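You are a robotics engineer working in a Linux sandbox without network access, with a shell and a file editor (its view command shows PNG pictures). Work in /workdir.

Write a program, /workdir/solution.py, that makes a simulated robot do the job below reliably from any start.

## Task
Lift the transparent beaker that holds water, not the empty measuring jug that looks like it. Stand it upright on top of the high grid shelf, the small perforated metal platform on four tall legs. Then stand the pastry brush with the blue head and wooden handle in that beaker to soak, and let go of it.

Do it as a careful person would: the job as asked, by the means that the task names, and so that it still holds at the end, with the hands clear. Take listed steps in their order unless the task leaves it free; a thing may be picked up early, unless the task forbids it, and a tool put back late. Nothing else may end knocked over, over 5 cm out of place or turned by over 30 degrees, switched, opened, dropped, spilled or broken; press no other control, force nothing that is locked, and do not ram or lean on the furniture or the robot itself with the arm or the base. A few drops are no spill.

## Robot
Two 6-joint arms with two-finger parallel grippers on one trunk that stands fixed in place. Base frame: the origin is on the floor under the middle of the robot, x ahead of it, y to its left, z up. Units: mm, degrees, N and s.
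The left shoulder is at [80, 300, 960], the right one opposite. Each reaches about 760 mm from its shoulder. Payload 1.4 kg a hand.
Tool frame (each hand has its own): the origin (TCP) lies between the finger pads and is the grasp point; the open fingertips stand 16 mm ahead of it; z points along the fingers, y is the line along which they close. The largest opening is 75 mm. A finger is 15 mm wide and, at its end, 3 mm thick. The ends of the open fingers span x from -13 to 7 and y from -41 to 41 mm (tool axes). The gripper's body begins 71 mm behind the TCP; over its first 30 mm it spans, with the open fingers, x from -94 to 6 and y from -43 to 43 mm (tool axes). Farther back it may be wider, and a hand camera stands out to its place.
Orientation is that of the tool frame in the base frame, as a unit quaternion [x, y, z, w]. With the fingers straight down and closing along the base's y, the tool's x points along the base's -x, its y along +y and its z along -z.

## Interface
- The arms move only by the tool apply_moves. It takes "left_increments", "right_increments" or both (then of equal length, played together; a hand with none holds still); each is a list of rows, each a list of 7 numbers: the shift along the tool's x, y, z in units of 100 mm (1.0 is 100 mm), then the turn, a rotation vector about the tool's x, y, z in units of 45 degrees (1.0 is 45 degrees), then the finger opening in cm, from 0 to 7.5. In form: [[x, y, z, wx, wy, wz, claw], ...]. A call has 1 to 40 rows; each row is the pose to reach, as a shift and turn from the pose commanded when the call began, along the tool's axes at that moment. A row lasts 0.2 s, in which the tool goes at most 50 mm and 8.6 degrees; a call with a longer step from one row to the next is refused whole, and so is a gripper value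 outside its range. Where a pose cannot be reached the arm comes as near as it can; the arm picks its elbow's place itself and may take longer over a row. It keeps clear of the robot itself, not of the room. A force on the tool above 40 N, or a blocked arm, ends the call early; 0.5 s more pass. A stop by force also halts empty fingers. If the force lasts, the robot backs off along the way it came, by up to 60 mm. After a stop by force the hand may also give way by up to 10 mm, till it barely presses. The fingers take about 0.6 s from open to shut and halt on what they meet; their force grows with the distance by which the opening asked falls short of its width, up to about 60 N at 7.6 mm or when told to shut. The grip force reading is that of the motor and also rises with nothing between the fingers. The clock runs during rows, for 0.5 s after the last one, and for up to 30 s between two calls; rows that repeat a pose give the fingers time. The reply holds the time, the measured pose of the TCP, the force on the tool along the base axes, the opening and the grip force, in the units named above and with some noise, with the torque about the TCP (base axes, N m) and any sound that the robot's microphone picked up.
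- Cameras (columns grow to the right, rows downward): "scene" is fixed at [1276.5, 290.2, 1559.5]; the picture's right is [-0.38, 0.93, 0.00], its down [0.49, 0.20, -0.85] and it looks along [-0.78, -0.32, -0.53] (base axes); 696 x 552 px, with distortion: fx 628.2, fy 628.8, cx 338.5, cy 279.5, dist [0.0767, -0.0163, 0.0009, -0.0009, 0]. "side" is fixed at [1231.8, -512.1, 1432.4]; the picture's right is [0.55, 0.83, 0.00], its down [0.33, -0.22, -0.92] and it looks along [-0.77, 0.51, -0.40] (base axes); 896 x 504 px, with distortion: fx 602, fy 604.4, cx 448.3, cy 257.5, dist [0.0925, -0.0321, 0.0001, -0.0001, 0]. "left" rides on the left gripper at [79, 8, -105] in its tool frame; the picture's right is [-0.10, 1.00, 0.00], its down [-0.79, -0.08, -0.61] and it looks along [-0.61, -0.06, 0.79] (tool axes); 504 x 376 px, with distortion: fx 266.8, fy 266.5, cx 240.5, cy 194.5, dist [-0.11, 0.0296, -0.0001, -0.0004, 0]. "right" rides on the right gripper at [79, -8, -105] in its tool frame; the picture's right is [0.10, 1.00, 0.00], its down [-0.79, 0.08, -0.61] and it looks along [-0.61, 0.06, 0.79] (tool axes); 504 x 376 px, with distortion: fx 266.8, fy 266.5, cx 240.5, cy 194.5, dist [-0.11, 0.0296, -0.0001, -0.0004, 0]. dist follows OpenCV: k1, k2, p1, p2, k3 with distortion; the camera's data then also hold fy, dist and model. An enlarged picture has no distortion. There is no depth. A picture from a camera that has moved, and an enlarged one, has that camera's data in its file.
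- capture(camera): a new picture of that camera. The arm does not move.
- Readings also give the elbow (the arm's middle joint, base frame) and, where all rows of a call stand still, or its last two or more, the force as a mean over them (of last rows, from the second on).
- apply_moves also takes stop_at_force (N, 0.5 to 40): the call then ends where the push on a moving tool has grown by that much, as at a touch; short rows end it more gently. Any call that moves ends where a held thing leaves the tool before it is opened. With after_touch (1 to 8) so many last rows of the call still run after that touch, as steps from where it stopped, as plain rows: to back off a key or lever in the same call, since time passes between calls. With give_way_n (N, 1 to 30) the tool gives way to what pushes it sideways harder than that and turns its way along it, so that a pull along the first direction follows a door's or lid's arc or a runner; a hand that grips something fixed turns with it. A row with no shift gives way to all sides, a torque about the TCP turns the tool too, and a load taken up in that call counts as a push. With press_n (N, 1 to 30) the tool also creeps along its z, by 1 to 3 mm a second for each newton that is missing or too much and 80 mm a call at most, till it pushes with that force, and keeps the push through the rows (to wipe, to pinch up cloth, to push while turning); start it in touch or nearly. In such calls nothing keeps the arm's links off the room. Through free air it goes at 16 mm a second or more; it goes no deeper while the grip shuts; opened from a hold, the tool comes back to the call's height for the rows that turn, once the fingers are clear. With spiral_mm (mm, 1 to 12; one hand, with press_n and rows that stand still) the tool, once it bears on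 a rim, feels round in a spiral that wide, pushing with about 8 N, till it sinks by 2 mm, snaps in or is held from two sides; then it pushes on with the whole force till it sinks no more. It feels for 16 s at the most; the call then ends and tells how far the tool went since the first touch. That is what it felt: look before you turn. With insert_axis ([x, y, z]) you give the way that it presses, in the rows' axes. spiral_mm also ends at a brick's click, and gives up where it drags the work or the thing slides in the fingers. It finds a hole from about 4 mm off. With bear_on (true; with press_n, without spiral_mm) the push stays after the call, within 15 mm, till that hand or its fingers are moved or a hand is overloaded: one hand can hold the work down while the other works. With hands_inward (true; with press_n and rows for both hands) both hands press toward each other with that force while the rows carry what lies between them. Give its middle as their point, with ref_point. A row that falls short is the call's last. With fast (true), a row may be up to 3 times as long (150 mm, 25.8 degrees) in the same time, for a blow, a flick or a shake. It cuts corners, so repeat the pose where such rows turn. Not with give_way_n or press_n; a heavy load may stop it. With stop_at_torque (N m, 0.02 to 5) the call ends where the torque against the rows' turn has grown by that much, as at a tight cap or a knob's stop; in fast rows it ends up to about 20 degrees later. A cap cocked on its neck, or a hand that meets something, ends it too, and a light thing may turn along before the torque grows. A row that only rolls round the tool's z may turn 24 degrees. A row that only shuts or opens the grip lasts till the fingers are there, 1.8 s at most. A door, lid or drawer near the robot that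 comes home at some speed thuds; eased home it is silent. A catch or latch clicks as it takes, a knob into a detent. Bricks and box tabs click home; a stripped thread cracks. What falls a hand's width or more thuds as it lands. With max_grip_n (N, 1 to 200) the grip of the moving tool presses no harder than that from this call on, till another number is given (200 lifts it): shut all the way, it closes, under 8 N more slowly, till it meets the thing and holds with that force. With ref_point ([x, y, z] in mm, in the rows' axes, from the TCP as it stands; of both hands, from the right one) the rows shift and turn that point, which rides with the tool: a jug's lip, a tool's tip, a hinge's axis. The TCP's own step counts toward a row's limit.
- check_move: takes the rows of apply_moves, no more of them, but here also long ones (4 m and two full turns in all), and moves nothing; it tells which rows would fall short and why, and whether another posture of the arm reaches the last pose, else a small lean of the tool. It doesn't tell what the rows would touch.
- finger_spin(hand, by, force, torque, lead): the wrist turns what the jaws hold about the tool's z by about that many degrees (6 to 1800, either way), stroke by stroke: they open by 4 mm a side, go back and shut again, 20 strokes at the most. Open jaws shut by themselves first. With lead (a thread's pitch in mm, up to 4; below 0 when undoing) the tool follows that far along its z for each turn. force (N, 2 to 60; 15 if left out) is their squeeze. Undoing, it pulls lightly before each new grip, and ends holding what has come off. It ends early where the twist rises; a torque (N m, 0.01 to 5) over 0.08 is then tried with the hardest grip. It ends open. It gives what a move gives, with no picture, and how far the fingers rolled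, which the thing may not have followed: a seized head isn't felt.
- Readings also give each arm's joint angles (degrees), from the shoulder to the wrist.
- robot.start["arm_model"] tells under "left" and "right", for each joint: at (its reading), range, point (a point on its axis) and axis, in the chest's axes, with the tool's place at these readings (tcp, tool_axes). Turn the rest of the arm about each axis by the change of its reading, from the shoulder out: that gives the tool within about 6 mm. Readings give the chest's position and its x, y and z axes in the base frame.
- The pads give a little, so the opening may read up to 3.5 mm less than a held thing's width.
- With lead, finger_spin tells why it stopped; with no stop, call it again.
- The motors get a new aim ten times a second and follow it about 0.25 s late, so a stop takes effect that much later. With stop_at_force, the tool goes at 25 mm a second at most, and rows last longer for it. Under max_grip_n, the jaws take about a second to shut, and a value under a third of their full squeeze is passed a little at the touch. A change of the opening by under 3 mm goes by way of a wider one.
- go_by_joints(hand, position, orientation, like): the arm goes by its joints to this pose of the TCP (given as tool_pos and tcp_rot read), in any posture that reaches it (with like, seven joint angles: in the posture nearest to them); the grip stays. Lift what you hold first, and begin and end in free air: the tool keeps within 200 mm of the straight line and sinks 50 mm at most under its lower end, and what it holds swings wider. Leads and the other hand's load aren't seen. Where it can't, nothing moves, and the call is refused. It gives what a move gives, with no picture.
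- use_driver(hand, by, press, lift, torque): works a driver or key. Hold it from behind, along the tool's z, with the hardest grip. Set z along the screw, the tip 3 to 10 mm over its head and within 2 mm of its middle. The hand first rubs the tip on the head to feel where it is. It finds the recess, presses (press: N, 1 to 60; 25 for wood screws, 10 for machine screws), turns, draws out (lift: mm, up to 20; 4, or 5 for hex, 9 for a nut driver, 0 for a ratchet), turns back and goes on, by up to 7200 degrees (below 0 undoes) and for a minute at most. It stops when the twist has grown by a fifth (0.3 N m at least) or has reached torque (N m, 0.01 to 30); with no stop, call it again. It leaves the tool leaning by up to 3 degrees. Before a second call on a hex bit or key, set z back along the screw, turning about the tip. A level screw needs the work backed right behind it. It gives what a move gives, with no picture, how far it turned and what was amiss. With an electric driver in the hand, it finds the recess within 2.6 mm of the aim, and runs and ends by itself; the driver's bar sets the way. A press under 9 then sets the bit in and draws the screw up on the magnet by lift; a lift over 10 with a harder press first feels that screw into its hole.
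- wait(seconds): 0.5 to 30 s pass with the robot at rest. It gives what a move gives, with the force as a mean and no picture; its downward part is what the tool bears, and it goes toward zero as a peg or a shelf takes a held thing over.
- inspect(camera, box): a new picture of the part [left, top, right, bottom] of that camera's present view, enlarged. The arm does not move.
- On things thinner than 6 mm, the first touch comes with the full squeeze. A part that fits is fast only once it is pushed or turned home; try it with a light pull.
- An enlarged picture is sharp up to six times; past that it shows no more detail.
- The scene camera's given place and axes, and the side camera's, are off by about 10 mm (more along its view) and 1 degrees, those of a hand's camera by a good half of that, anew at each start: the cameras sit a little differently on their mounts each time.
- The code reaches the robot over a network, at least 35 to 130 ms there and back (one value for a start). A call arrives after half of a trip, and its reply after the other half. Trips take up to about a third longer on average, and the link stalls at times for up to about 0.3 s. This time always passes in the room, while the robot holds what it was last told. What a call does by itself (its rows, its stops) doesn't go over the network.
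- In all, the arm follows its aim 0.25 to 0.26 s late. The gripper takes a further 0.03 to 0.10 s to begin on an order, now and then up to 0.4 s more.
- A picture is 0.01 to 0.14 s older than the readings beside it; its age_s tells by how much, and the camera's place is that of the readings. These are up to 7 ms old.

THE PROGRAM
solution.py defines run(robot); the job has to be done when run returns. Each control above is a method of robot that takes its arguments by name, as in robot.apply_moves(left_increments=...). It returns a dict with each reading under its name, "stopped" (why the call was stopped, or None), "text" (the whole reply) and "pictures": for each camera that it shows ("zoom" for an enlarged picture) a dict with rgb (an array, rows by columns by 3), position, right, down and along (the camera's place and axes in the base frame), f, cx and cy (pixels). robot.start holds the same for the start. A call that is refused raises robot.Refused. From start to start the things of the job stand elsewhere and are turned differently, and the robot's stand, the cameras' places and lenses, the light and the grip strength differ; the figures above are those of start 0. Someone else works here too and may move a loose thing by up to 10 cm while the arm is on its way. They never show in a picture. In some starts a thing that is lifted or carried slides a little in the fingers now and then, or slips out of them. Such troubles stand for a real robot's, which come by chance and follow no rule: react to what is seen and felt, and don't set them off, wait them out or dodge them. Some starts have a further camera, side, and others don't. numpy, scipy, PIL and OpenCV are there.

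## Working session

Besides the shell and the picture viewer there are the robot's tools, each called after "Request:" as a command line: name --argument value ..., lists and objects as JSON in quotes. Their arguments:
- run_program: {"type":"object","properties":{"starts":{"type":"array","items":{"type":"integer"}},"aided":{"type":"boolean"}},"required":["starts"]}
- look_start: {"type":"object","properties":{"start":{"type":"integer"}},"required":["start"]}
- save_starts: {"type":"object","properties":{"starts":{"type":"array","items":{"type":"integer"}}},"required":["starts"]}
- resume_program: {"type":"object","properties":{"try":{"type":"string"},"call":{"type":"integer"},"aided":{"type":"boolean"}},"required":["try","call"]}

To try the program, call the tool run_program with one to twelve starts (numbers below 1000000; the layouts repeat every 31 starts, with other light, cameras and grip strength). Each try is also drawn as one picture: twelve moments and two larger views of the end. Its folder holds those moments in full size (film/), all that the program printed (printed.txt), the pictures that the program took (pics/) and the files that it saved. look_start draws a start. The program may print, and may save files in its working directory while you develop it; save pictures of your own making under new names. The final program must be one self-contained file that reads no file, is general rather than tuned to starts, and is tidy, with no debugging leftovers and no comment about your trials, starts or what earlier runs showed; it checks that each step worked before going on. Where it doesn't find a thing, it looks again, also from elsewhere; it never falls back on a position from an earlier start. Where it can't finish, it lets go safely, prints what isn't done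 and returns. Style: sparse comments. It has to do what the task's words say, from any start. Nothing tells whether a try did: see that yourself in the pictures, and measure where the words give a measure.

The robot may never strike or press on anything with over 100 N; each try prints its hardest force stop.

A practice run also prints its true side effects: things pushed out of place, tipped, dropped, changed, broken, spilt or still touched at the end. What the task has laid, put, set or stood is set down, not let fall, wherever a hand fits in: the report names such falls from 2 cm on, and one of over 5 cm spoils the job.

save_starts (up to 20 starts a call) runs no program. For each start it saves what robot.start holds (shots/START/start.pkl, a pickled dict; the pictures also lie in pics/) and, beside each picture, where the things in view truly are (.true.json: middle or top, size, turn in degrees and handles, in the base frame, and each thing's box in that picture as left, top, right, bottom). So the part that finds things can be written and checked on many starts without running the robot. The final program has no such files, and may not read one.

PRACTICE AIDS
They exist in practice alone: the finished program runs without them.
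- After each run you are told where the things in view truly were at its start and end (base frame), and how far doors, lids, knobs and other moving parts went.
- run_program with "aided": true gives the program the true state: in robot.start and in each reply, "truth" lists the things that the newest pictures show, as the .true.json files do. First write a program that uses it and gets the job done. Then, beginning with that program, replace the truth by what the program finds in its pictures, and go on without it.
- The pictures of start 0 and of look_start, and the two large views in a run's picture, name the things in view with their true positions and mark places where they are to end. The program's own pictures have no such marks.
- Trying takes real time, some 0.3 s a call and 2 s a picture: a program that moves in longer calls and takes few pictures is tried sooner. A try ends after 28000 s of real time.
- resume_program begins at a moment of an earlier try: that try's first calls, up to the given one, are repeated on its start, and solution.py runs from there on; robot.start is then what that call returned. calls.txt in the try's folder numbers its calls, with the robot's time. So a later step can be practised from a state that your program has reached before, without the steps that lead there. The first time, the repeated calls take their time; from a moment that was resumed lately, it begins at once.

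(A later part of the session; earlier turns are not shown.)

Request:
run_program --starts '[29,20]' --aided true

```text
start 29: the program ran to its end; ended at 390 s after 173 calls; force stops 0; side effects: none; picture: runs/014_start29/film.png
truly, at the start (base frame, mm): transparent beaker middle [692.0, -32.0, 928.0], turned 159.0 degrees; high grid shelf top [581.0, -202.0, 1041.0], turned 0.0 degrees; pastry brush middle [582.0, 187.0, 866.0], turned 76.0 degrees; beaker top [680.0, -27.0, 877.0], turned 159.0 degrees; measuring cup middle [707.0, 346.0, 877.0], turned 0.0 degrees; measuring cup middle [771.0, 158.0, 875.0], turned 63.0 degrees; measuring cup middle [778.0, 163.0, 882.0], turned 63.0 degrees; wax paper box lid middle [722.0, 570.0, 919.0], turned to 18.6 degrees (shut 0.0, open 130.0); wax paper box middle [719.0, 582.0, 886.0], turned 18.0 degrees; wax paper roll middle [718.0, 584.0, 883.0], turned 18.0 degrees
truly, at the end (base frame, mm): transparent beaker middle [716.0, -24.0, 928.0], turned 154.0 degrees; high grid shelf top [581.0, -202.0, 1041.0], turned 0.0 degrees; pastry brush middle [582.0, 187.0, 866.0], turned 76.0 degrees; beaker top [704.0, -19.0, 877.0], turned 154.0 degrees; measuring cup middle [778.0, 163.0, 882.0], turned 63.0 degrees; measuring cup middle [771.0, 158.0, 875.0], turned 63.0 degrees; measuring cup middle [707.0, 346.0, 877.0], turned 0.0 degrees; screwdriver middle [908.0, 225.0, 928.0], turned 0.0 degrees; wax paper box lid middle [722.0, 570.0, 919.0], turned to 18.6 degrees (shut 0.0, open 130.0); wax paper box middle [719.0, 582.0, 886.0], turned 18.0 degrees; wax paper roll middle [718.0, 584.0, 883.0], turned 18.0 degrees
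truly, parts that move: wax paper box lid turns from 0 (shut) to 130 (open) degrees: 18.6 at the start, 18.6 to 18.6 on the way, 18.6 at the end
  0. ]
    shut [709.0, -22.0, 928.0] 161.0 0 [873.0, 983.0] [696.0, -18.0, 877.0] tcp [670.5  28.7 984.3] open 4.9 F [-2.4 -1.2  1.7] trim [-0.1  0.1  0.1 -0.1  0.1 -0. ]
    lift [-1.7 -0.9 -8. ] settled [-0.4 -0.4 -1.3] torque [ 0.  22.6 16.1  7.5  0.7  2. ]
    lifted [695.0, -27.0, 955.0] 161.0 3 [896.0, 1014.0] [682.0, -20.0, 904.0] tcp [ 655.6   23.3 1014.1] open 4.8 F [ 7.2  3.4 -2.1] trim [-0.1 -0.2  0.6 -2.5  0.1 -0.1]
    moved [695.0, -24.0, 964.0] 161.0 4 [904.0, 1024.0] [682.0, -16.0, 913.0] tcp [ 655.5   23.  1022.5] open 4.8 F [-5.2 -1.6 -3.2] trim [-0.1 -0.2  0.6 -2.5  0.1 -0.1]
    down [707.0, -17.0, 932.0] 161.0 3 [872.0, 992.0] [694.0, -10.0, 882.0] tcp [668.1  29.6 991.2] open 4.8 F [-6.7 -4.4 -2.4] trim [-0.1 -0.2  0.6 -2.5  0.1 -0.1]
    open [707.0, -15.0, 928.0] 162.0 0 [873.0, 983.0] [695.0, -11.0, 877.0] tcp [668.   31.9 988.6] open 23.6 F [ 0.1 -0.3  0.3] trim [-0. -0.  0. -0.  0. -0.]
    out [ 0.   2.  -4.2]
    before [707.0, -15.0, 928.0] 162.0 0 [873.0, 983.0] [695.0, -11.0, 877.0] tcp [ 646.9   21.7 1006.7] open 23.6 F [ 6.2  4.1 -0.5] trim [-0. -0.  0. -0.  0. -0.]
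pitch 10 40 az 80.0 1 score 18.751464733872297 [ 33.4  56.4  52.7   0.4 -58.9  23.2]
    rest error [-1.1  0.8  1.2] settled [-0.3 -0.3 -0.6]
    line [-0.3 -0.7  5.5] settled [-0.2 -0.1 -0.9]
    shut [706.0, -13.0, 929.0] 165.0 1 [872.0, 986.0] [694.0, -10.0, 877.0] tcp [669.6 -57.9 984.5] open 5.7 F [4.6 3.1 0.8] trim [-0.  -0.4  0.5 -0.3  0.1 -0.2]
    lift [-2.1  0.1 -1.5] settled [-0.4 -0.6  0.8] torque [ 0.  22.8 15.4  6.8  1.4 -2.1]
    lifted [705.0, -15.0, 961.0] 157.0 7 [895.0, 1026.0] [698.0, -13.0, 908.0] tcp [ 656.   -52.1 1015.4] open 4.0 F [-2.8 -2.1 -2.4] trim [-0.1  0.   0.2 -1.3 -0.7  0.7]
    moved [705.0, -16.0, 965.0] 156.0 7 [899.0, 1030.0] [699.0, -13.0, 912.0] tcp [ 656.1  -54.1 1018.5] open 3.9 F [-7.4 -5.  -3.9] trim [-0.1  0.   0.2 -1.3 -0.7  0.7]
    down [714.0, -21.0, 934.0] 157.0 7 [869.0, 1000.0] [707.0, -19.0, 882.0] tcp [666.7 -59.7 988.8] open 3.9 F [-3.1 -0.6 -0.1] trim [-0.1  0.   0.2 -1.3 -0.7  0.7]
    open [716.0, -24.0, 928.0] 154.0 0 [873.0, 983.0] [704.0, -19.0, 877.0] tcp [666.  -59.  989.6] open 24.3 F [1.6 1.  0.1] trim [-0.  0.  0. -0. -0.  0.]
    out [-0.4  1.5 -5.3]
    before [716.0, -24.0, 928.0] 154.0 0 [873.0, 983.0] [704.0, -19.0, 877.0] tcp [ 647.1  -45.5 1004.3] open 24.3 F [7.1 3.3 0.4] trim [-0.  0.  0. -0. -0.  0.]
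pitch 30 45 az 115.0 1 score -2.751488550766261 [ 22.5  65.7  23.7  31.9 -17.2  17.4]

start 20: the program ran to its end; ended at 512 s after 228 calls; force stops 0; side effects: none; picture: runs/014_start20/film.png
truly, at the start (base frame, mm): transparent beaker middle [701.0, -62.0, 928.0], turned -169.0 degrees; high grid shelf top [581.0, -252.0, 1041.0], turned 0.0 degrees; pastry brush middle [585.0, 101.0, 866.0], turned 33.0 degrees; beaker top [688.0, -65.0, 877.0], turned -169.0 degrees; measuring cup middle [707.0, 296.0, 877.0], turned 0.0 degrees; wax paper box lid middle [722.0, 520.0, 919.0], turned to 18.6 degrees (shut 0.0, open 130.0); wax paper box middle [719.0, 532.0, 886.0], turned 18.0 degrees; measuring cup middle [771.0, 108.0, 875.0], turned 63.0 degrees; measuring cup middle [778.0, 113.0, 882.0], turned 63.0 degrees
truly, at the end (base frame, mm): transparent beaker middle [722.0, -27.0, 928.0], turned -141.0 degrees; high grid shelf top [581.0, -252.0, 1041.0], turned 0.0 degrees; pastry brush middle [585.0, 101.0, 866.0], turned 33.0 degrees; beaker top [712.0, -35.0, 877.0], turned -141.0 degrees; measuring cup middle [778.0, 113.0, 882.0], turned 63.0 degrees; measuring cup middle [771.0, 108.0, 875.0], turned 63.0 degrees; measuring cup middle [707.0, 296.0, 877.0], turned 0.0 degrees; screwdriver middle [908.0, 175.0, 928.0], turned 0.0 degrees; wax paper box lid middle [722.0, 520.0, 919.0], turned to 18.6 degrees (shut 0.0, open 130.0); wax paper box middle [719.0, 532.0, 886.0], turned 18.0 degrees
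truly, parts that move: wax paper box lid turns from 0 (shut) to 130 (open) degrees: 18.6 at the start, 18.6 to 18.6 on the way, 18.6 at the end
en 23.6 F [5.7 2.7 0. ] trim [ 0.  0. -0. -0. -0. -0.]
pitch 10 40 az 250.0 -1 score 19.50746022381435 [ 32.3  58.2  52.3  -9.2 -27.9  -1. ]
    rest error [-0.3 -0.4  1.5] settled [-0.4  0.  -0.4]
    line [-0.6 -0.7 -0.1] settled [-0.1  0.7  0.4]
    shut [714.0, -38.0, 928.0] -154.0 0 [873.0, 983.0] [702.0, -44.0, 877.0] tcp [696.7   8.9 984.9] open 5.5 F [1.7 1.1 0.2] trim [ 0.1  0.  -0.3  0.   0.1  0. ]
    lift [-1.7  0.3 -4.3] settled [-0.4  0.4 -0.4] torque [ 0.  22.2 14.9  6.3  0.8  2. ]
    lifted [702.0, -37.0, 956.0] -152.0 3 [895.0, 1017.0] [691.0, -40.0, 904.0] tcp [ 681.5    8.1 1014.2] open 5.4 F [ 2.4  1.8 -2.7] trim [ 0.   0.1 -0.3 -1.9 -0.4 -0.6]
    moved [701.0, -35.0, 966.0] -152.0 5 [903.0, 1029.0] [691.0, -38.0, 914.0] tcp [ 681.4    6.5 1023.9] open 5.4 F [-7.9 -4.4 -2.9] trim [ 0.   0.1 -0.3 -1.9 -0.4 -0.6]
    down [716.0, -35.0, 936.0] -152.0 4 [873.0, 998.0] [705.0, -37.0, 884.0] tcp [696.    7.6 993.3] open 5.4 F [-8.1 -4.9 -2.7] trim [ 0.   0.1 -0.3 -1.9 -0.4 -0.6]
    open [718.0, -32.0, 928.0] -150.0 0 [873.0, 983.0] [707.0, -39.0, 877.0] tcp [696.7   9.3 985. ] open 24.1 F [-2.7 -2.8  0.5] trim [ 0.  0. -0. -0. -0. -0.]
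    out [-0.4 -0.5 -4.8]
    before [718.0, -32.0, 928.0] -150.0 0 [873.0, 983.0] [706.0, -39.0, 877.0] tcp [ 671.5    6.5 1004.9] open 24.1 F [6.  3.4 0. ] trim [ 0.  0. -0. -0. -0. -0.]
pitch 30 45 az 290.0 -1 score 6.0854284140811785 [ 22.4  60.3  34.7  27.1  20.7 -19.6]
    rest error [-0.3 -1.9  0.8] settled [ 0.1  0.9 -1.6]
    line [ 0.5  1.  -1. ] settled [ 0.  -0.3  0.7]
    shut [720.0, -29.0, 928.0] -147.0 1 [872.0, 984.0] [709.0, -36.0, 877.0] tcp [669.1  -0.5 972. ] open 6.4 F [-2.3 -0.3  0.3] trim [ 0.1  0.7 -1.5  0.9 -0.1 -0.2]
    lift [-4.2 -2.6 -6.3] settled [-0.2 -0.7 -5.4] torque [ 0.  23.3 15.7  7.2  0.2  2. ]
    lifted [707.0, -38.0, 951.0] -146.0 1 [895.0, 1007.0] [696.0, -45.0, 900.0] tcp [657.6 -12.2 994.8] open 6.2 F [ 2.8  2.1 -2. ] trim [ 0.1  1.1 -0.8 -1.4 -0.  -0.3]
    moved [709.0, -40.0, 957.0] -147.0 1 [900.0, 1013.0] [699.0, -46.0, 906.0] tcp [657.5 -10.9 999.5] open 6.2 F [-6.8 -3.5 -4.1] trim [ 0.1  1.1 -0.8 -1.4 -0.  -0.3]
    down [721.0, -29.0, 930.0] -147.0 1 [873.0, 987.0] [711.0, -36.0, 878.0] tcp [669.3   0.1 972. ] open 6.2 F [-7.8 -2.7 -3.4] trim [ 0.1  1.1 -0.8 -1.4 -0.  -0.3]
    open [723.0, -27.0, 928.0] -141.0 0 [873.0, 983.0] [712.0, -35.0, 877.0] tcp [668.9   0.9 972.6] open 23.9 F [1.2 0.6 0.2] trim [ 0.  0. -0. -0. -0. -0.]
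    out [ -1.3  -0.9 -11.7]
```

```bash
cd /workdir; grep -v before runs/014_start29/printed.txt | cut -c1-170;  grep -v before runs/014_start20/printed.txt | cut -c1-170
```

```text
shelf [ 582.9 -205.  1039.6] 1
right 3 [ 0.1 -0.3  0.2  0.4  1.1 -0.   1.3 -1.6 -2.   0.  -1.1 -0.7 -0.1  1.2 -0.5 -0.4  0.2  0.9  0.9  0.6  1.2] [ 581.1 -201.5 1042.7] [581.0, -202.0, 1041.0]
pitch 25 42 az 320.0 -1 score 14.078137941204623 [29.4 51.3 54.1  9.5 -3.  -5.4]
    rest error [-0.3  0.5 -2.5] settled [ 0.   0.1 -0.3]
    line [ 2.  -0.6  2.7] settled [-0.4  0.3  0.1]
    shut [691.0, -31.0, 928.0] 158.0 1 [872.0, 984.0] [679.0, -26.0, 877.0] tcp [655.8  21.1 975.9] open 7.5 F [-3.  -1.9  0. ] trim [ 0.1 -0.3  0.   0.  -0.   0. ]
    !! the right arm was stopped: stopped in row 15 (right hand): the held thing left the tool; the commanded pose is now the measured one
    lost [674.0, -21.0, 928.0] 166.0 0 [873.0, 983.0] [662.0, -17.0, 877.0] tcp [ 642.8   15.6 1026.9] open 0.0 F [-0.5 -1.3  0.3] trim [0. 0. 0. 0. 0. 0.]
pitch 25 42 az 300.0 -1 score 19.338753878047292 [ 34.1  54.7  47.4  14.2 -18.9   2.3]
    rest error [0.3 2.7 4.1] settled [0.1 0.3 0.4]
    line [ 0.8 -0.6  2.1] settled [-0.1 -0.3  0.7]
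    shut [674.0, -18.0, 929.0] 165.0 1 [872.0, 985.0] [661.0, -14.0, 877.0] tcp [649.3  33.4 978.1] open 6.7 F [ 0.8  0.4 -0.3] trim [-0.  -0.4 -0.   0.4  0.1 -0.1]
    lift [-3.7 -0.9 -3.2] settled [0.4 0.8 0.9] torque [ 0.  21.6 14.6  5.9  1.6  1.9]
    lifted [662.0, -18.0, 957.0] 166.0 4 [898.0, 1016.0] [650.0, -12.0, 906.0] tcp [ 635.3   32.1 1006.5] open 6.7 F [-11.9  -8.1  -4.6] trim [-0.1  0.  -0.  -1.6 -0.3 -0
    moved [662.0, -18.0, 962.0] 165.0 4 [903.0, 1022.0] [650.0, -11.0, 911.0] tcp [ 635.8   30.9 1011.4] open 6.7 F [-6.6 -5.  -4.7] trim [-0.1  0.  -0.  -1.6 -0.3 -0.5]
    down [676.0, -14.0, 935.0] 166.0 4 [875.0, 994.0] [665.0, -8.0, 884.0] tcp [650.2  34.2 984.1] open 6.7 F [-3.2 -2.1 -1.8] trim [-0.1  0.  -0.  -1.6 -0.3 -0.5]
    open [678.0, -11.0, 928.0] 167.0 0 [873.0, 983.0] [665.0, -8.0, 877.0] tcp [649.7  36.8 980.7] open 23.4 F [-0.3  0.6 -0.3] trim [-0.  0. -0. -0. -0. -0.]
    out [ 1.1  2.5 -5.1]
pitch 20 40 az 75.0 1 score 22.13685971246985 [ 33.7  52.9  50.2  22.2 -54.1  36.5]
    rest error [ 0.1  0.5 -2.9] settled [ 0.5 -0.3  0.4]
    line [ 0.1 -0.1  2.8] settled [-0.3 -0.1 -0.6]
    shut [678.0, -12.0, 928.0] 167.0 0 [873.0, 983.0] [665.0, -8.0, 877.0] tcp [640.8 -56.8 979.6] open 5.9 F [-6.9 -5.2 -0.6] trim [-0.  -0.5 -0.1  0.3  0.2 -0.2]
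    lift [-3.5  0.4  1.7] settled [-0.  -0.8  0.5] torque [ 0.  22.  14.9  6.3  2.1 -2. ]
    lifted [673.0, -10.0, 959.0] 164.0 4 [898.0, 1021.0] [664.0, -8.0, 907.0] tcp [ 628.4  -50.7 1010. ] open 4.5 F [-2.1  0.1 -0.9] trim [-0.1  0.4  0.5 -1.7 -0.6  0.4]
    moved [677.0, -13.0, 951.0] 162.0 6 [886.0, 1017.0] [669.0, -12.0, 899.0] tcp [ 628.3  -51.8 1006.6] open 2.9 F [-5.6 -3.3 -4. ] trim [-0.1  0.4  0.5 -1.7 -0.6  0.4]
    down [693.0, -17.0, 934.0] 161.0 7 [868.0, 999.0] [686.0, -15.0, 881.0] tcp [642.9 -57.  986.4] open 2.9 F [1.3 1.8 0.4] trim [-0.1  0.4  0.5 -1.7 -0.6  0.4]
    open [699.0, -18.0, 928.0] 160.0 0 [873.0, 983.0] [687.0, -14.0, 877.0] tcp [644.1 -56.2 982.7] open 24.1 F [-1.5 -1.3  1.5] trim [-0.  0.  0. -0. -0.  0.]
    out [ 0.1  2.1 -4. ]
pitch 15 40 az 85.0 1 score 19.238790155961425 [ 32.4  53.   54.7   8.1 -53.9  27.8]
    rest error [-1.5  0.5 -2.1] settled [-0.5 -0.4  0. ]
    line [-1.7 -0.3  4.2] settled [ 0.2 -0.4 -0.7]
    shut [696.0, -19.0, 928.0] 160.0 1 [872.0, 984.0] [684.0, -14.0, 877.0] tcp [662.8 -64.  982. ] open 6.9 F [ 0.8  2.1 -0.5] trim [-0.  -0.2  0.8 -0.7  0.1 -0.3]
    lift [-3.3  0.4 -5.3] settled [ 0.4  0.1 -1.1] torque [ 0.  22.5 15.5  6.8  1.6 -2. ]
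    lifted [687.0, -17.0, 957.0] 158.0 3 [898.0, 1017.0] [676.0, -13.0, 906.0] tcp [ 649.1  -57.7 1011. ] open 6.2 F [-4.9 -3.1 -4.7] trim [-0.1  0.1  0.2 -1.7 -0.6  0.4]
    moved [688.0, -16.0, 965.0] 157.0 3 [905.0, 1025.0] [678.0, -13.0, 913.0] tcp [ 650.   -59.3 1017.6] open 6.1 F [-6.7 -3.9 -3.8] trim [-0.1  0.1  0.2 -1.7 -0.6  0.4]
    down [699.0, -23.0, 932.0] 157.0 3 [872.0, 992.0] [689.0, -20.0, 880.0] tcp [661.8 -66.  985. ] open 6.1 F [-3.3 -2.4 -1.5] trim [-0.1  0.1  0.2 -1.7 -0.6  0.4]
    open [704.0, -24.0, 928.0] 156.0 0 [873.0, 983.0] [692.0, -18.0, 877.0] tcp [662.7 -64.3 984.1] open 24.1 F [-0.3 -0.7  0. ] trim [-0.  0.  0. -0. -0.  0.]
    out [ 0.1  1.6 -7.5]
pitch 15 28 az 320.0 -1 score 19.32570719379322 [30.1 50.5 61.7 -7.2 -5.6 -4.9]
    rest error [ 0.1  0.1 -0.7] settled [ 0.1  0.1 -0.7]
    line [-0.2  0.5 -0.5] settled [0.6 0.  0. ]
    shut [709.0, -22.0, 928.0] 161.0 0 [873.0, 983.0] [696.0, -18.0, 877.0] tcp [670.5  28.7 984.3] open 4.9 F [-2.4 -1.2  1.7] trim [-0.1  0.1  0.1 -0.1  0.1 -0. ]
    lift [-1.7 -0.9 -8. ] settled [-0.4 -0.4 -1.3] torque [ 0.  22.6 16.1  7.5  0.7  2. ]
    lifted [695.0, -27.0, 955.0] 161.0 3 [896.0, 1014.0] [682.0, -20.0, 904.0] tcp [ 655.6   23.3 1014.1] open 4.8 F [ 7.2  3.4 -2.1] trim [-0.1 -0.2  0.6 -2.5  0.1 -0.1]
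    moved [695.0, -24.0, 964.0] 161.0 4 [904.0, 1024.0] [682.0, -16.0, 913.0] tcp [ 655.5   23.  1022.5] open 4.8 F [-5.2 -1.6 -3.2] trim [-0.1 -0.2  0.6 -2.5  0.1 -0.1]
    down [707.0, -17.0, 932.0] 161.0 3 [872.0, 992.0] [694.0, -10.0, 882.0] tcp [668.1  29.6 991.2] open 4.8 F [-6.7 -4.4 -2.4] trim [-0.1 -0.2  0.6 -2.5  0.1 -0.1]
    open [707.0, -15.0, 928.0] 162.0 0 [873.0, 983.0] [695.0, -11.0, 877.0] tcp [668.   31.9 988.6] open 23.6 F [ 0.1 -0.3  0.3] trim [-0. -0.  0. -0.  0. -0.]
    out [ 0.   2.  -4.2]
pitch 10 40 az 80.0 1 score 18.751464733872297 [ 33.4  56.4  52.7   0.4 -58.9  23.2]
    rest error [-1.1  0.8  1.2] settled [-0.3 -0.3 -0.6]
    line [-0.3 -0.7  5.5] settled [-0.2 -0.1 -0.9]
    shut [706.0, -13.0, 929.0] 165.0 1 [872.0, 986.0] [694.0, -10.0, 877.0] tcp [669.6 -57.9 984.5] open 5.7 F [4.6 3.1 0.8] trim [-0.  -0.4  0.5 -0.3  0.1 -0.2]
    lift [-2.1  0.1 -1.5] settled [-0.4 -0.6  0.8] torque [ 0.  22.8 15.4  6.8  1.4 -2.1]
    lifted [705.0, -15.0, 961.0] 157.0 7 [895.0, 1026.0] [698.0, -13.0, 908.0] tcp [ 656.   -52.1 1015.4] open 4.0 F [-2.8 -2.1 -2.4] trim [-0.1  0.   0.2 -1.3 -0.7  0.7]
    moved [705.0, -16.0, 965.0] 156.0 7 [899.0, 1030.0] [699.0, -13.0, 912.0] tcp [ 656.1  -54.1 1018.5] open 3.9 F [-7.4 -5.  -3.9] trim [-0.1  0.   0.2 -1.3 -0.7  0.7]
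    down [714.0, -21.0, 934.0] 157.0 7 [869.0, 1000.0] [707.0, -19.0, 882.0] tcp [666.7 -59.7 988.8] open 3.9 F [-3.1 -0.6 -0.1] trim [-0.1  0.   0.2 -1.3 -0.7  0.7]
    open [716.0, -24.0, 928.0] 154.0 0 [873.0, 983.0] [704.0, -19.0, 877.0] tcp [666.  -59.  989.6] open 24.3 F [1.6 1.  0.1] trim [-0.  0.  0. -0. -0.  0.]
    out [-0.4  1.5 -5.3]
pitch 30 45 az 115.0 1 score -2.751488550766261 [ 22.5  65.7  23.7  31.9 -17.2  17.4]
shelf [ 580.2 -254.7 1039.7] 1
right 3 [ 0.2  0.1  0.3  0.3  2.   2.7  1.3 -1.6 -2.  -0.  -1.2 -0.9 -0.   0.8 -0.2  0.   0.1  0.9  0.9  0.7  1.3] [ 580.6 -252.  1039.9] [581.0, -252.0, 1041.0]
pitch 25 42 az 285.0 -1 score 29.551397895567746 [26.2 49.  58.8  7.  -2.8 -5.5]
    rest error [ 0.3 -1.7  0.8] settled [-0.7  0.4  0.8]
    line [-0.3 -0.   4.6] settled [ 0.4 -0.4  0.6]
    shut [701.0, -62.0, 928.0] -169.0 0 [872.0, 983.0] [688.0, -65.0, 877.0] tcp [667.1 -17.  974.7] open 6.4 F [1.4 0.4 0.6] trim [ 0.2 -0.  -0.1  0.3 -0.3  0.1]
    lift [-3.5 -2.2 -7. ] settled [-0.8 -0.3 -0.1] torque [ 0.  22.  15.7  7.   1.1  2.1]
    lifted [688.0, -65.0, 960.0] -168.0 1 [904.0, 1016.0] [675.0, -67.0, 909.0] tcp [ 652.8  -21.  1005.5] open 6.4 F [-4.2 -0.7 -4.1] trim [ 0.1  0.   0.2 -1.6 -0.  -0.6
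    moved [688.0, -64.0, 965.0] -168.0 1 [908.0, 1022.0] [675.0, -65.0, 914.0] tcp [ 653.   -21.5 1010. ] open 6.4 F [-6.8 -3.2 -3.4] trim [ 0.1  0.   0.2 -1.6 -0.  -0.6]
    down [700.0, -58.0, 936.0] -168.0 1 [879.0, 993.0] [687.0, -60.0, 885.0] tcp [665.6 -15.8 981.2] open 6.2 F [-5.9 -3.  -2.8] trim [ 0.1  0.   0.2 -1.6 -0.  -0.6]
    open [702.0, -58.0, 928.0] -168.0 0 [873.0, 983.0] [689.0, -60.0, 877.0] tcp [667.3 -15.4 974.8] open 24.2 F [-1.6  0.8  2.3] trim [ 0.  0.  0. -0. -0. -0.]
    out [ 0.4 -0.4 -4.4]
pitch 25 42 az 285.0 -1 score 29.551397895567305 [26.3 49.5 58.   7.4 -2.  -5.9]
    rest error [-1.5 -1.  -3.7] settled [ 0.3 -0.1 -0.5]
    line [-0.2 -1.3  1. ] settled [-0.2 -1.1 -0.4]
    shut [702.0, -58.0, 928.0] -168.0 0 [873.0, 983.0] [689.0, -60.0, 877.0] tcp [667.  -11.7 975.3] open 6.4 F [-0.1 -0.1  0.1] trim [ 0.2  0.1 -0.4  0.4 -0.4  0. ]
    lift [-4.6 -1.5 -4.9] settled [-0.2 -0.2  0.7] torque [ 0.  22.1 15.7  7.   1.1  2.1]
    lifted [688.0, -60.0, 959.0] -167.0 1 [903.0, 1016.0] [675.0, -62.0, 908.0] tcp [ 653.6  -17.7 1006.2] open 6.4 F [ 3.1  1.7 -1.8] trim [ 0.1  0.1  0.  -1.9 -0.2 -0.5
    moved [689.0, -60.0, 965.0] -167.0 2 [908.0, 1023.0] [677.0, -62.0, 914.0] tcp [ 654.2  -18.9 1011.2] open 6.1 F [-7.8 -3.3 -4.4] trim [ 0.1  0.1  0.  -1.9 -0.2 -0.5]
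    down [702.0, -54.0, 934.0] -167.0 1 [877.0, 991.0] [689.0, -56.0, 883.0] tcp [666.8 -12.7 979.9] open 6.1 F [-7.9 -4.3 -3.9] trim [ 0.1  0.1  0.  -1.9 -0.2 -0.5]
    open [703.0, -54.0, 928.0] -167.0 0 [873.0, 983.0] [690.0, -57.0, 877.0] tcp [667.7 -11.9 973.2] open 24.4 F [1.1 0.9 1.7] trim [ 0.  0.  0. -0. -0. -0.]
    out [-0.3  0.1 -4.3]
pitch 20 40 az 280.0 -1 score 28.53492932019998 [27.6 48.5 62.8 -1.4 -6.4 -4.3]
    rest error [-0.3 -0.3 -1.5] settled [ 0.3  0.2 -0.3]
    line [-0.1 -1.5  3. ] settled [-0.5  0.7 -0.6]
    shut [703.0, -53.0, 928.0] -167.0 0 [873.0, 983.0] [690.0, -56.0, 877.0] tcp [671.   -5.4 978.4] open 6.6 F [4.  1.9 1.6] trim [ 0.1  0.2 -0.2  0.2 -0.2 -0.1]
    lift [-3.6 -1.  -8.7] settled [-0.1 -0.1 -0.3] torque [ 0.  22.1 15.8  7.2  1.   2.1]
    lifted [690.0, -56.0, 959.0] -166.0 2 [901.0, 1016.0] [678.0, -57.0, 908.0] tcp [ 657.1  -11.1 1009.2] open 6.3 F [-0.8 -1.1 -2. ] trim [ 0.1  0.2  0.1 -1.4 -0.3 -0.5
    moved [688.0, -54.0, 961.0] -165.0 2 [903.0, 1019.0] [676.0, -56.0, 910.0] tcp [ 655.9  -12.3 1011.5] open 6.3 F [-5.9 -3.5 -4.7] trim [ 0.1  0.2  0.1 -1.4 -0.3 -0.5]
    down [701.0, -50.0, 931.0] -165.0 2 [873.0, 988.0] [688.0, -51.0, 880.0] tcp [669.2  -7.3 981.2] open 6.3 F [-7.  -3.8 -2.1] trim [ 0.1  0.2  0.1 -1.4 -0.3 -0.5]
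    open [704.0, -48.0, 928.0] -165.0 0 [873.0, 983.0] [691.0, -51.0, 877.0] tcp [670.8  -6.7 976.6] open 23.5 F [-2.3 -0.5  0.9] trim [ 0.  0.  0. -0. -0. -0.]
    out [ 0.7 -0.1 -3.4]
pitch 15 40 az 270.0 -1 score 23.981323005932722 [ 29.9  50.5  62.9  -7.8 -16.   -2. ]
    rest error [-0.8 -0.9 -0.2] settled [0.7 0.3 1.8]
    line [ 0.9 -0.7  4.7] settled [ 0.2  0.1 -0.5]
    shut [705.0, -47.0, 928.0] -164.0 0 [873.0, 983.0] [692.0, -51.0, 877.0] tcp [679.    0.7 981.8] open 5.0 F [0.5 0.9 2.5] trim [ 0.   0.3 -0.  -0.2 -0.   0.1]
    lift [-1.5 -1.1 -7.4] settled [-0.3 -0.5 -1. ] torque [ 0.  22.  15.5  6.9  1.   2.1]
    lifted [690.0, -50.0, 956.0] -163.0 1 [900.0, 1013.0] [677.0, -53.0, 905.0] tcp [ 663.7   -3.3 1011.1] open 5.1 F [-1.6 -0.7 -3.9] trim [ 0.1  0.1 -0.4 -1.5 -0.3 -0.4
    moved [690.0, -46.0, 965.0] -163.0 2 [907.0, 1023.0] [678.0, -48.0, 914.0] tcp [ 663.5   -1.9 1019.3] open 5.1 F [-5.4 -2.2 -2.3] trim [ 0.1  0.1 -0.4 -1.5 -0.3 -0.4]
    down [704.0, -44.0, 934.0] -163.0 2 [876.0, 991.0] [691.0, -46.0, 883.0] tcp [677.6   0.3 988.1] open 5.1 F [-6.8 -3.4 -3.3] trim [ 0.1  0.1 -0.4 -1.5 -0.3 -0.4]
    open [705.0, -44.0, 928.0] -163.0 0 [873.0, 983.0] [693.0, -48.0, 877.0] tcp [678.1   0.9 982.3] open 24.1 F [-0.8 -0.9  0.9] trim [ 0.  0. -0. -0. -0. -0.]
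    out [ 0.7 -0.1 -4.2]
pitch 15 28 az 265.0 -1 score 25.589018160519345 [ 30.8  52.8  57.9  -4.8 -19.8  -0.9]
    rest error [-0.9 -1.   1.3] settled [ 0.4 -0.2 -0.8]
    line [-0.6 -1.2 -0.5] settled [-0.3  0.2  0.2]
    shut [711.0, -43.0, 928.0] -156.0 1 [872.0, 985.0] [700.0, -48.0, 877.0] tcp [682.2   5.2 986.4] open 2.9 F [5.1 3.2 0.3] trim [ 0.1  0.  -0.3  0.3 -0.1  0.1]
    lift [-3.4  0.1 -6.7] settled [0.3 0.4 1.6] torque [ 0.  22.1 15.3  6.7  1.   2.1]
    lifted [698.0, -43.0, 960.0] -156.0 2 [901.0, 1018.0] [687.0, -48.0, 908.0] tcp [ 668.     2.6 1017. ] open 2.9 F [ 0.9 -0.4 -0.8] trim [ 0.   0.4 -0.3 -2.  -0.2 -0.5
    moved [698.0, -42.0, 963.0] -156.0 2 [904.0, 1022.0] [687.0, -46.0, 911.0] tcp [ 668.6    1.5 1020. ] open 2.9 F [-5.1 -2.6 -2.9] trim [ 0.   0.4 -0.3 -2.  -0.2 -0.5]
    down [712.0, -39.0, 933.0] -156.0 2 [874.0, 992.0] [701.0, -43.0, 881.0] tcp [682.1   4.  990.4] open 2.9 F [-7.3 -3.2 -3. ] trim [ 0.   0.4 -0.3 -2.  -0.2 -0.5]
    open [713.0, -39.0, 928.0] -155.0 0 [873.0, 983.0] [701.0, -45.0, 877.0] tcp [681.7   5.2 983.4] open 23.6 F [-0.1 -0.9  1.2] trim [ 0.  0. -0. -0. -0. -0.]
    out [-0.2 -0.9 -4.4]
pitch 10 40 az 250.0 -1 score 19.50746022381435 [ 32.3  58.2  52.3  -9.2 -27.9  -1. ]
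    rest error [-0.3 -0.4  1.5] settled [-0.4  0.  -0.4]
    line [-0.6 -0.7 -0.1] settled [-0.1  0.7  0.4]
    shut [714.0, -38.0, 928.0] -154.0 0 [873.0, 983.0] [702.0, -44.0, 877.0] tcp [696.7   8.9 984.9] open 5.5 F [1.7 1.1 0.2] trim [ 0.1  0.  -0.3  0.   0.1  0. ]
    lift [-1.7  0.3 -4.3] settled [-0.4  0.4 -0.4] torque [ 0.  22.2 14.9  6.3  0.8  2. ]
    lifted [702.0, -37.0, 956.0] -152.0 3 [895.0, 1017.0] [691.0, -40.0, 904.0] tcp [ 681.5    8.1 1014.2] open 5.4 F [ 2.4  1.8 -2.7] trim [ 0.   0.1 -0.3 -1.9 -0.4 -0.6
    moved [701.0, -35.0, 966.0] -152.0 5 [903.0, 1029.0] [691.0, -38.0, 914.0] tcp [ 681.4    6.5 1023.9] open 5.4 F [-7.9 -4.4 -2.9] trim [ 0.   0.1 -0.3 -1.9 -0.4 -0.6]
    down [716.0, -35.0, 936.0] -152.0 4 [873.0, 998.0] [705.0, -37.0, 884.0] tcp [696.    7.6 993.3] open 5.4 F [-8.1 -4.9 -2.7] trim [ 0.   0.1 -0.3 -1.9 -0.4 -0.6]
    open [718.0, -32.0, 928.0] -150.0 0 [873.0, 983.0] [707.0, -39.0, 877.0] tcp [696.7   9.3 985. ] open 24.1 F [-2.7 -2.8  0.5] trim [ 0.  0. -0. -0. -0. -0.]
    out [-0.4 -0.5 -4.8]
pitch 30 45 az 290.0 -1 score 6.0854284140811785 [ 22.4  60.3  34.7  27.1  20.7 -19.6]
    rest error [-0.3 -1.9  0.8] settled [ 0.1  0.9 -1.6]
    line [ 0.5  1.  -1. ] settled [ 0.  -0.3  0.7]
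    shut [720.0, -29.0, 928.0] -147.0 1 [872.0, 984.0] [709.0, -36.0, 877.0] tcp [669.1  -0.5 972. ] open 6.4 F [-2.3 -0.3  0.3] trim [ 0.1  0.7 -1.5  0.9 -0.1 -0.2]
    lift [-4.2 -2.6 -6.3] settled [-0.2 -0.7 -5.4] torque [ 0.  23.3 15.7  7.2  0.2  2. ]
    lifted [707.0, -38.0, 951.0] -146.0 1 [895.0, 1007.0] [696.0, -45.0, 900.0] tcp [657.6 -12.2 994.8] open 6.2 F [ 2.8  2.1 -2. ] trim [ 0.1  1.1 -0.8 -1.4 -0.  -0.3]
    moved [709.0, -40.0, 957.0] -147.0 1 [900.0, 1013.0] [699.0, -46.0, 906.0] tcp [657.5 -10.9 999.5] open 6.2 F [-6.8 -3.5 -4.1] trim [ 0.1  1.1 -0.8 -1.4 -0.  -0.3]
    down [721.0, -29.0, 930.0] -147.0 1 [873.0, 987.0] [711.0, -36.0, 878.0] tcp [669.3   0.1 972. ] open 6.2 F [-7.8 -2.7 -3.4] trim [ 0.1  1.1 -0.8 -1.4 -0.  -0.3]
    open [723.0, -27.0, 928.0] -141.0 0 [873.0, 983.0] [712.0, -35.0, 877.0] tcp [668.9   0.9 972.6] open 23.9 F [1.2 0.6 0.2] trim [ 0.  0. -0. -0. -0. -0.]
    out [ -1.3  -0.9 -11.7]
```

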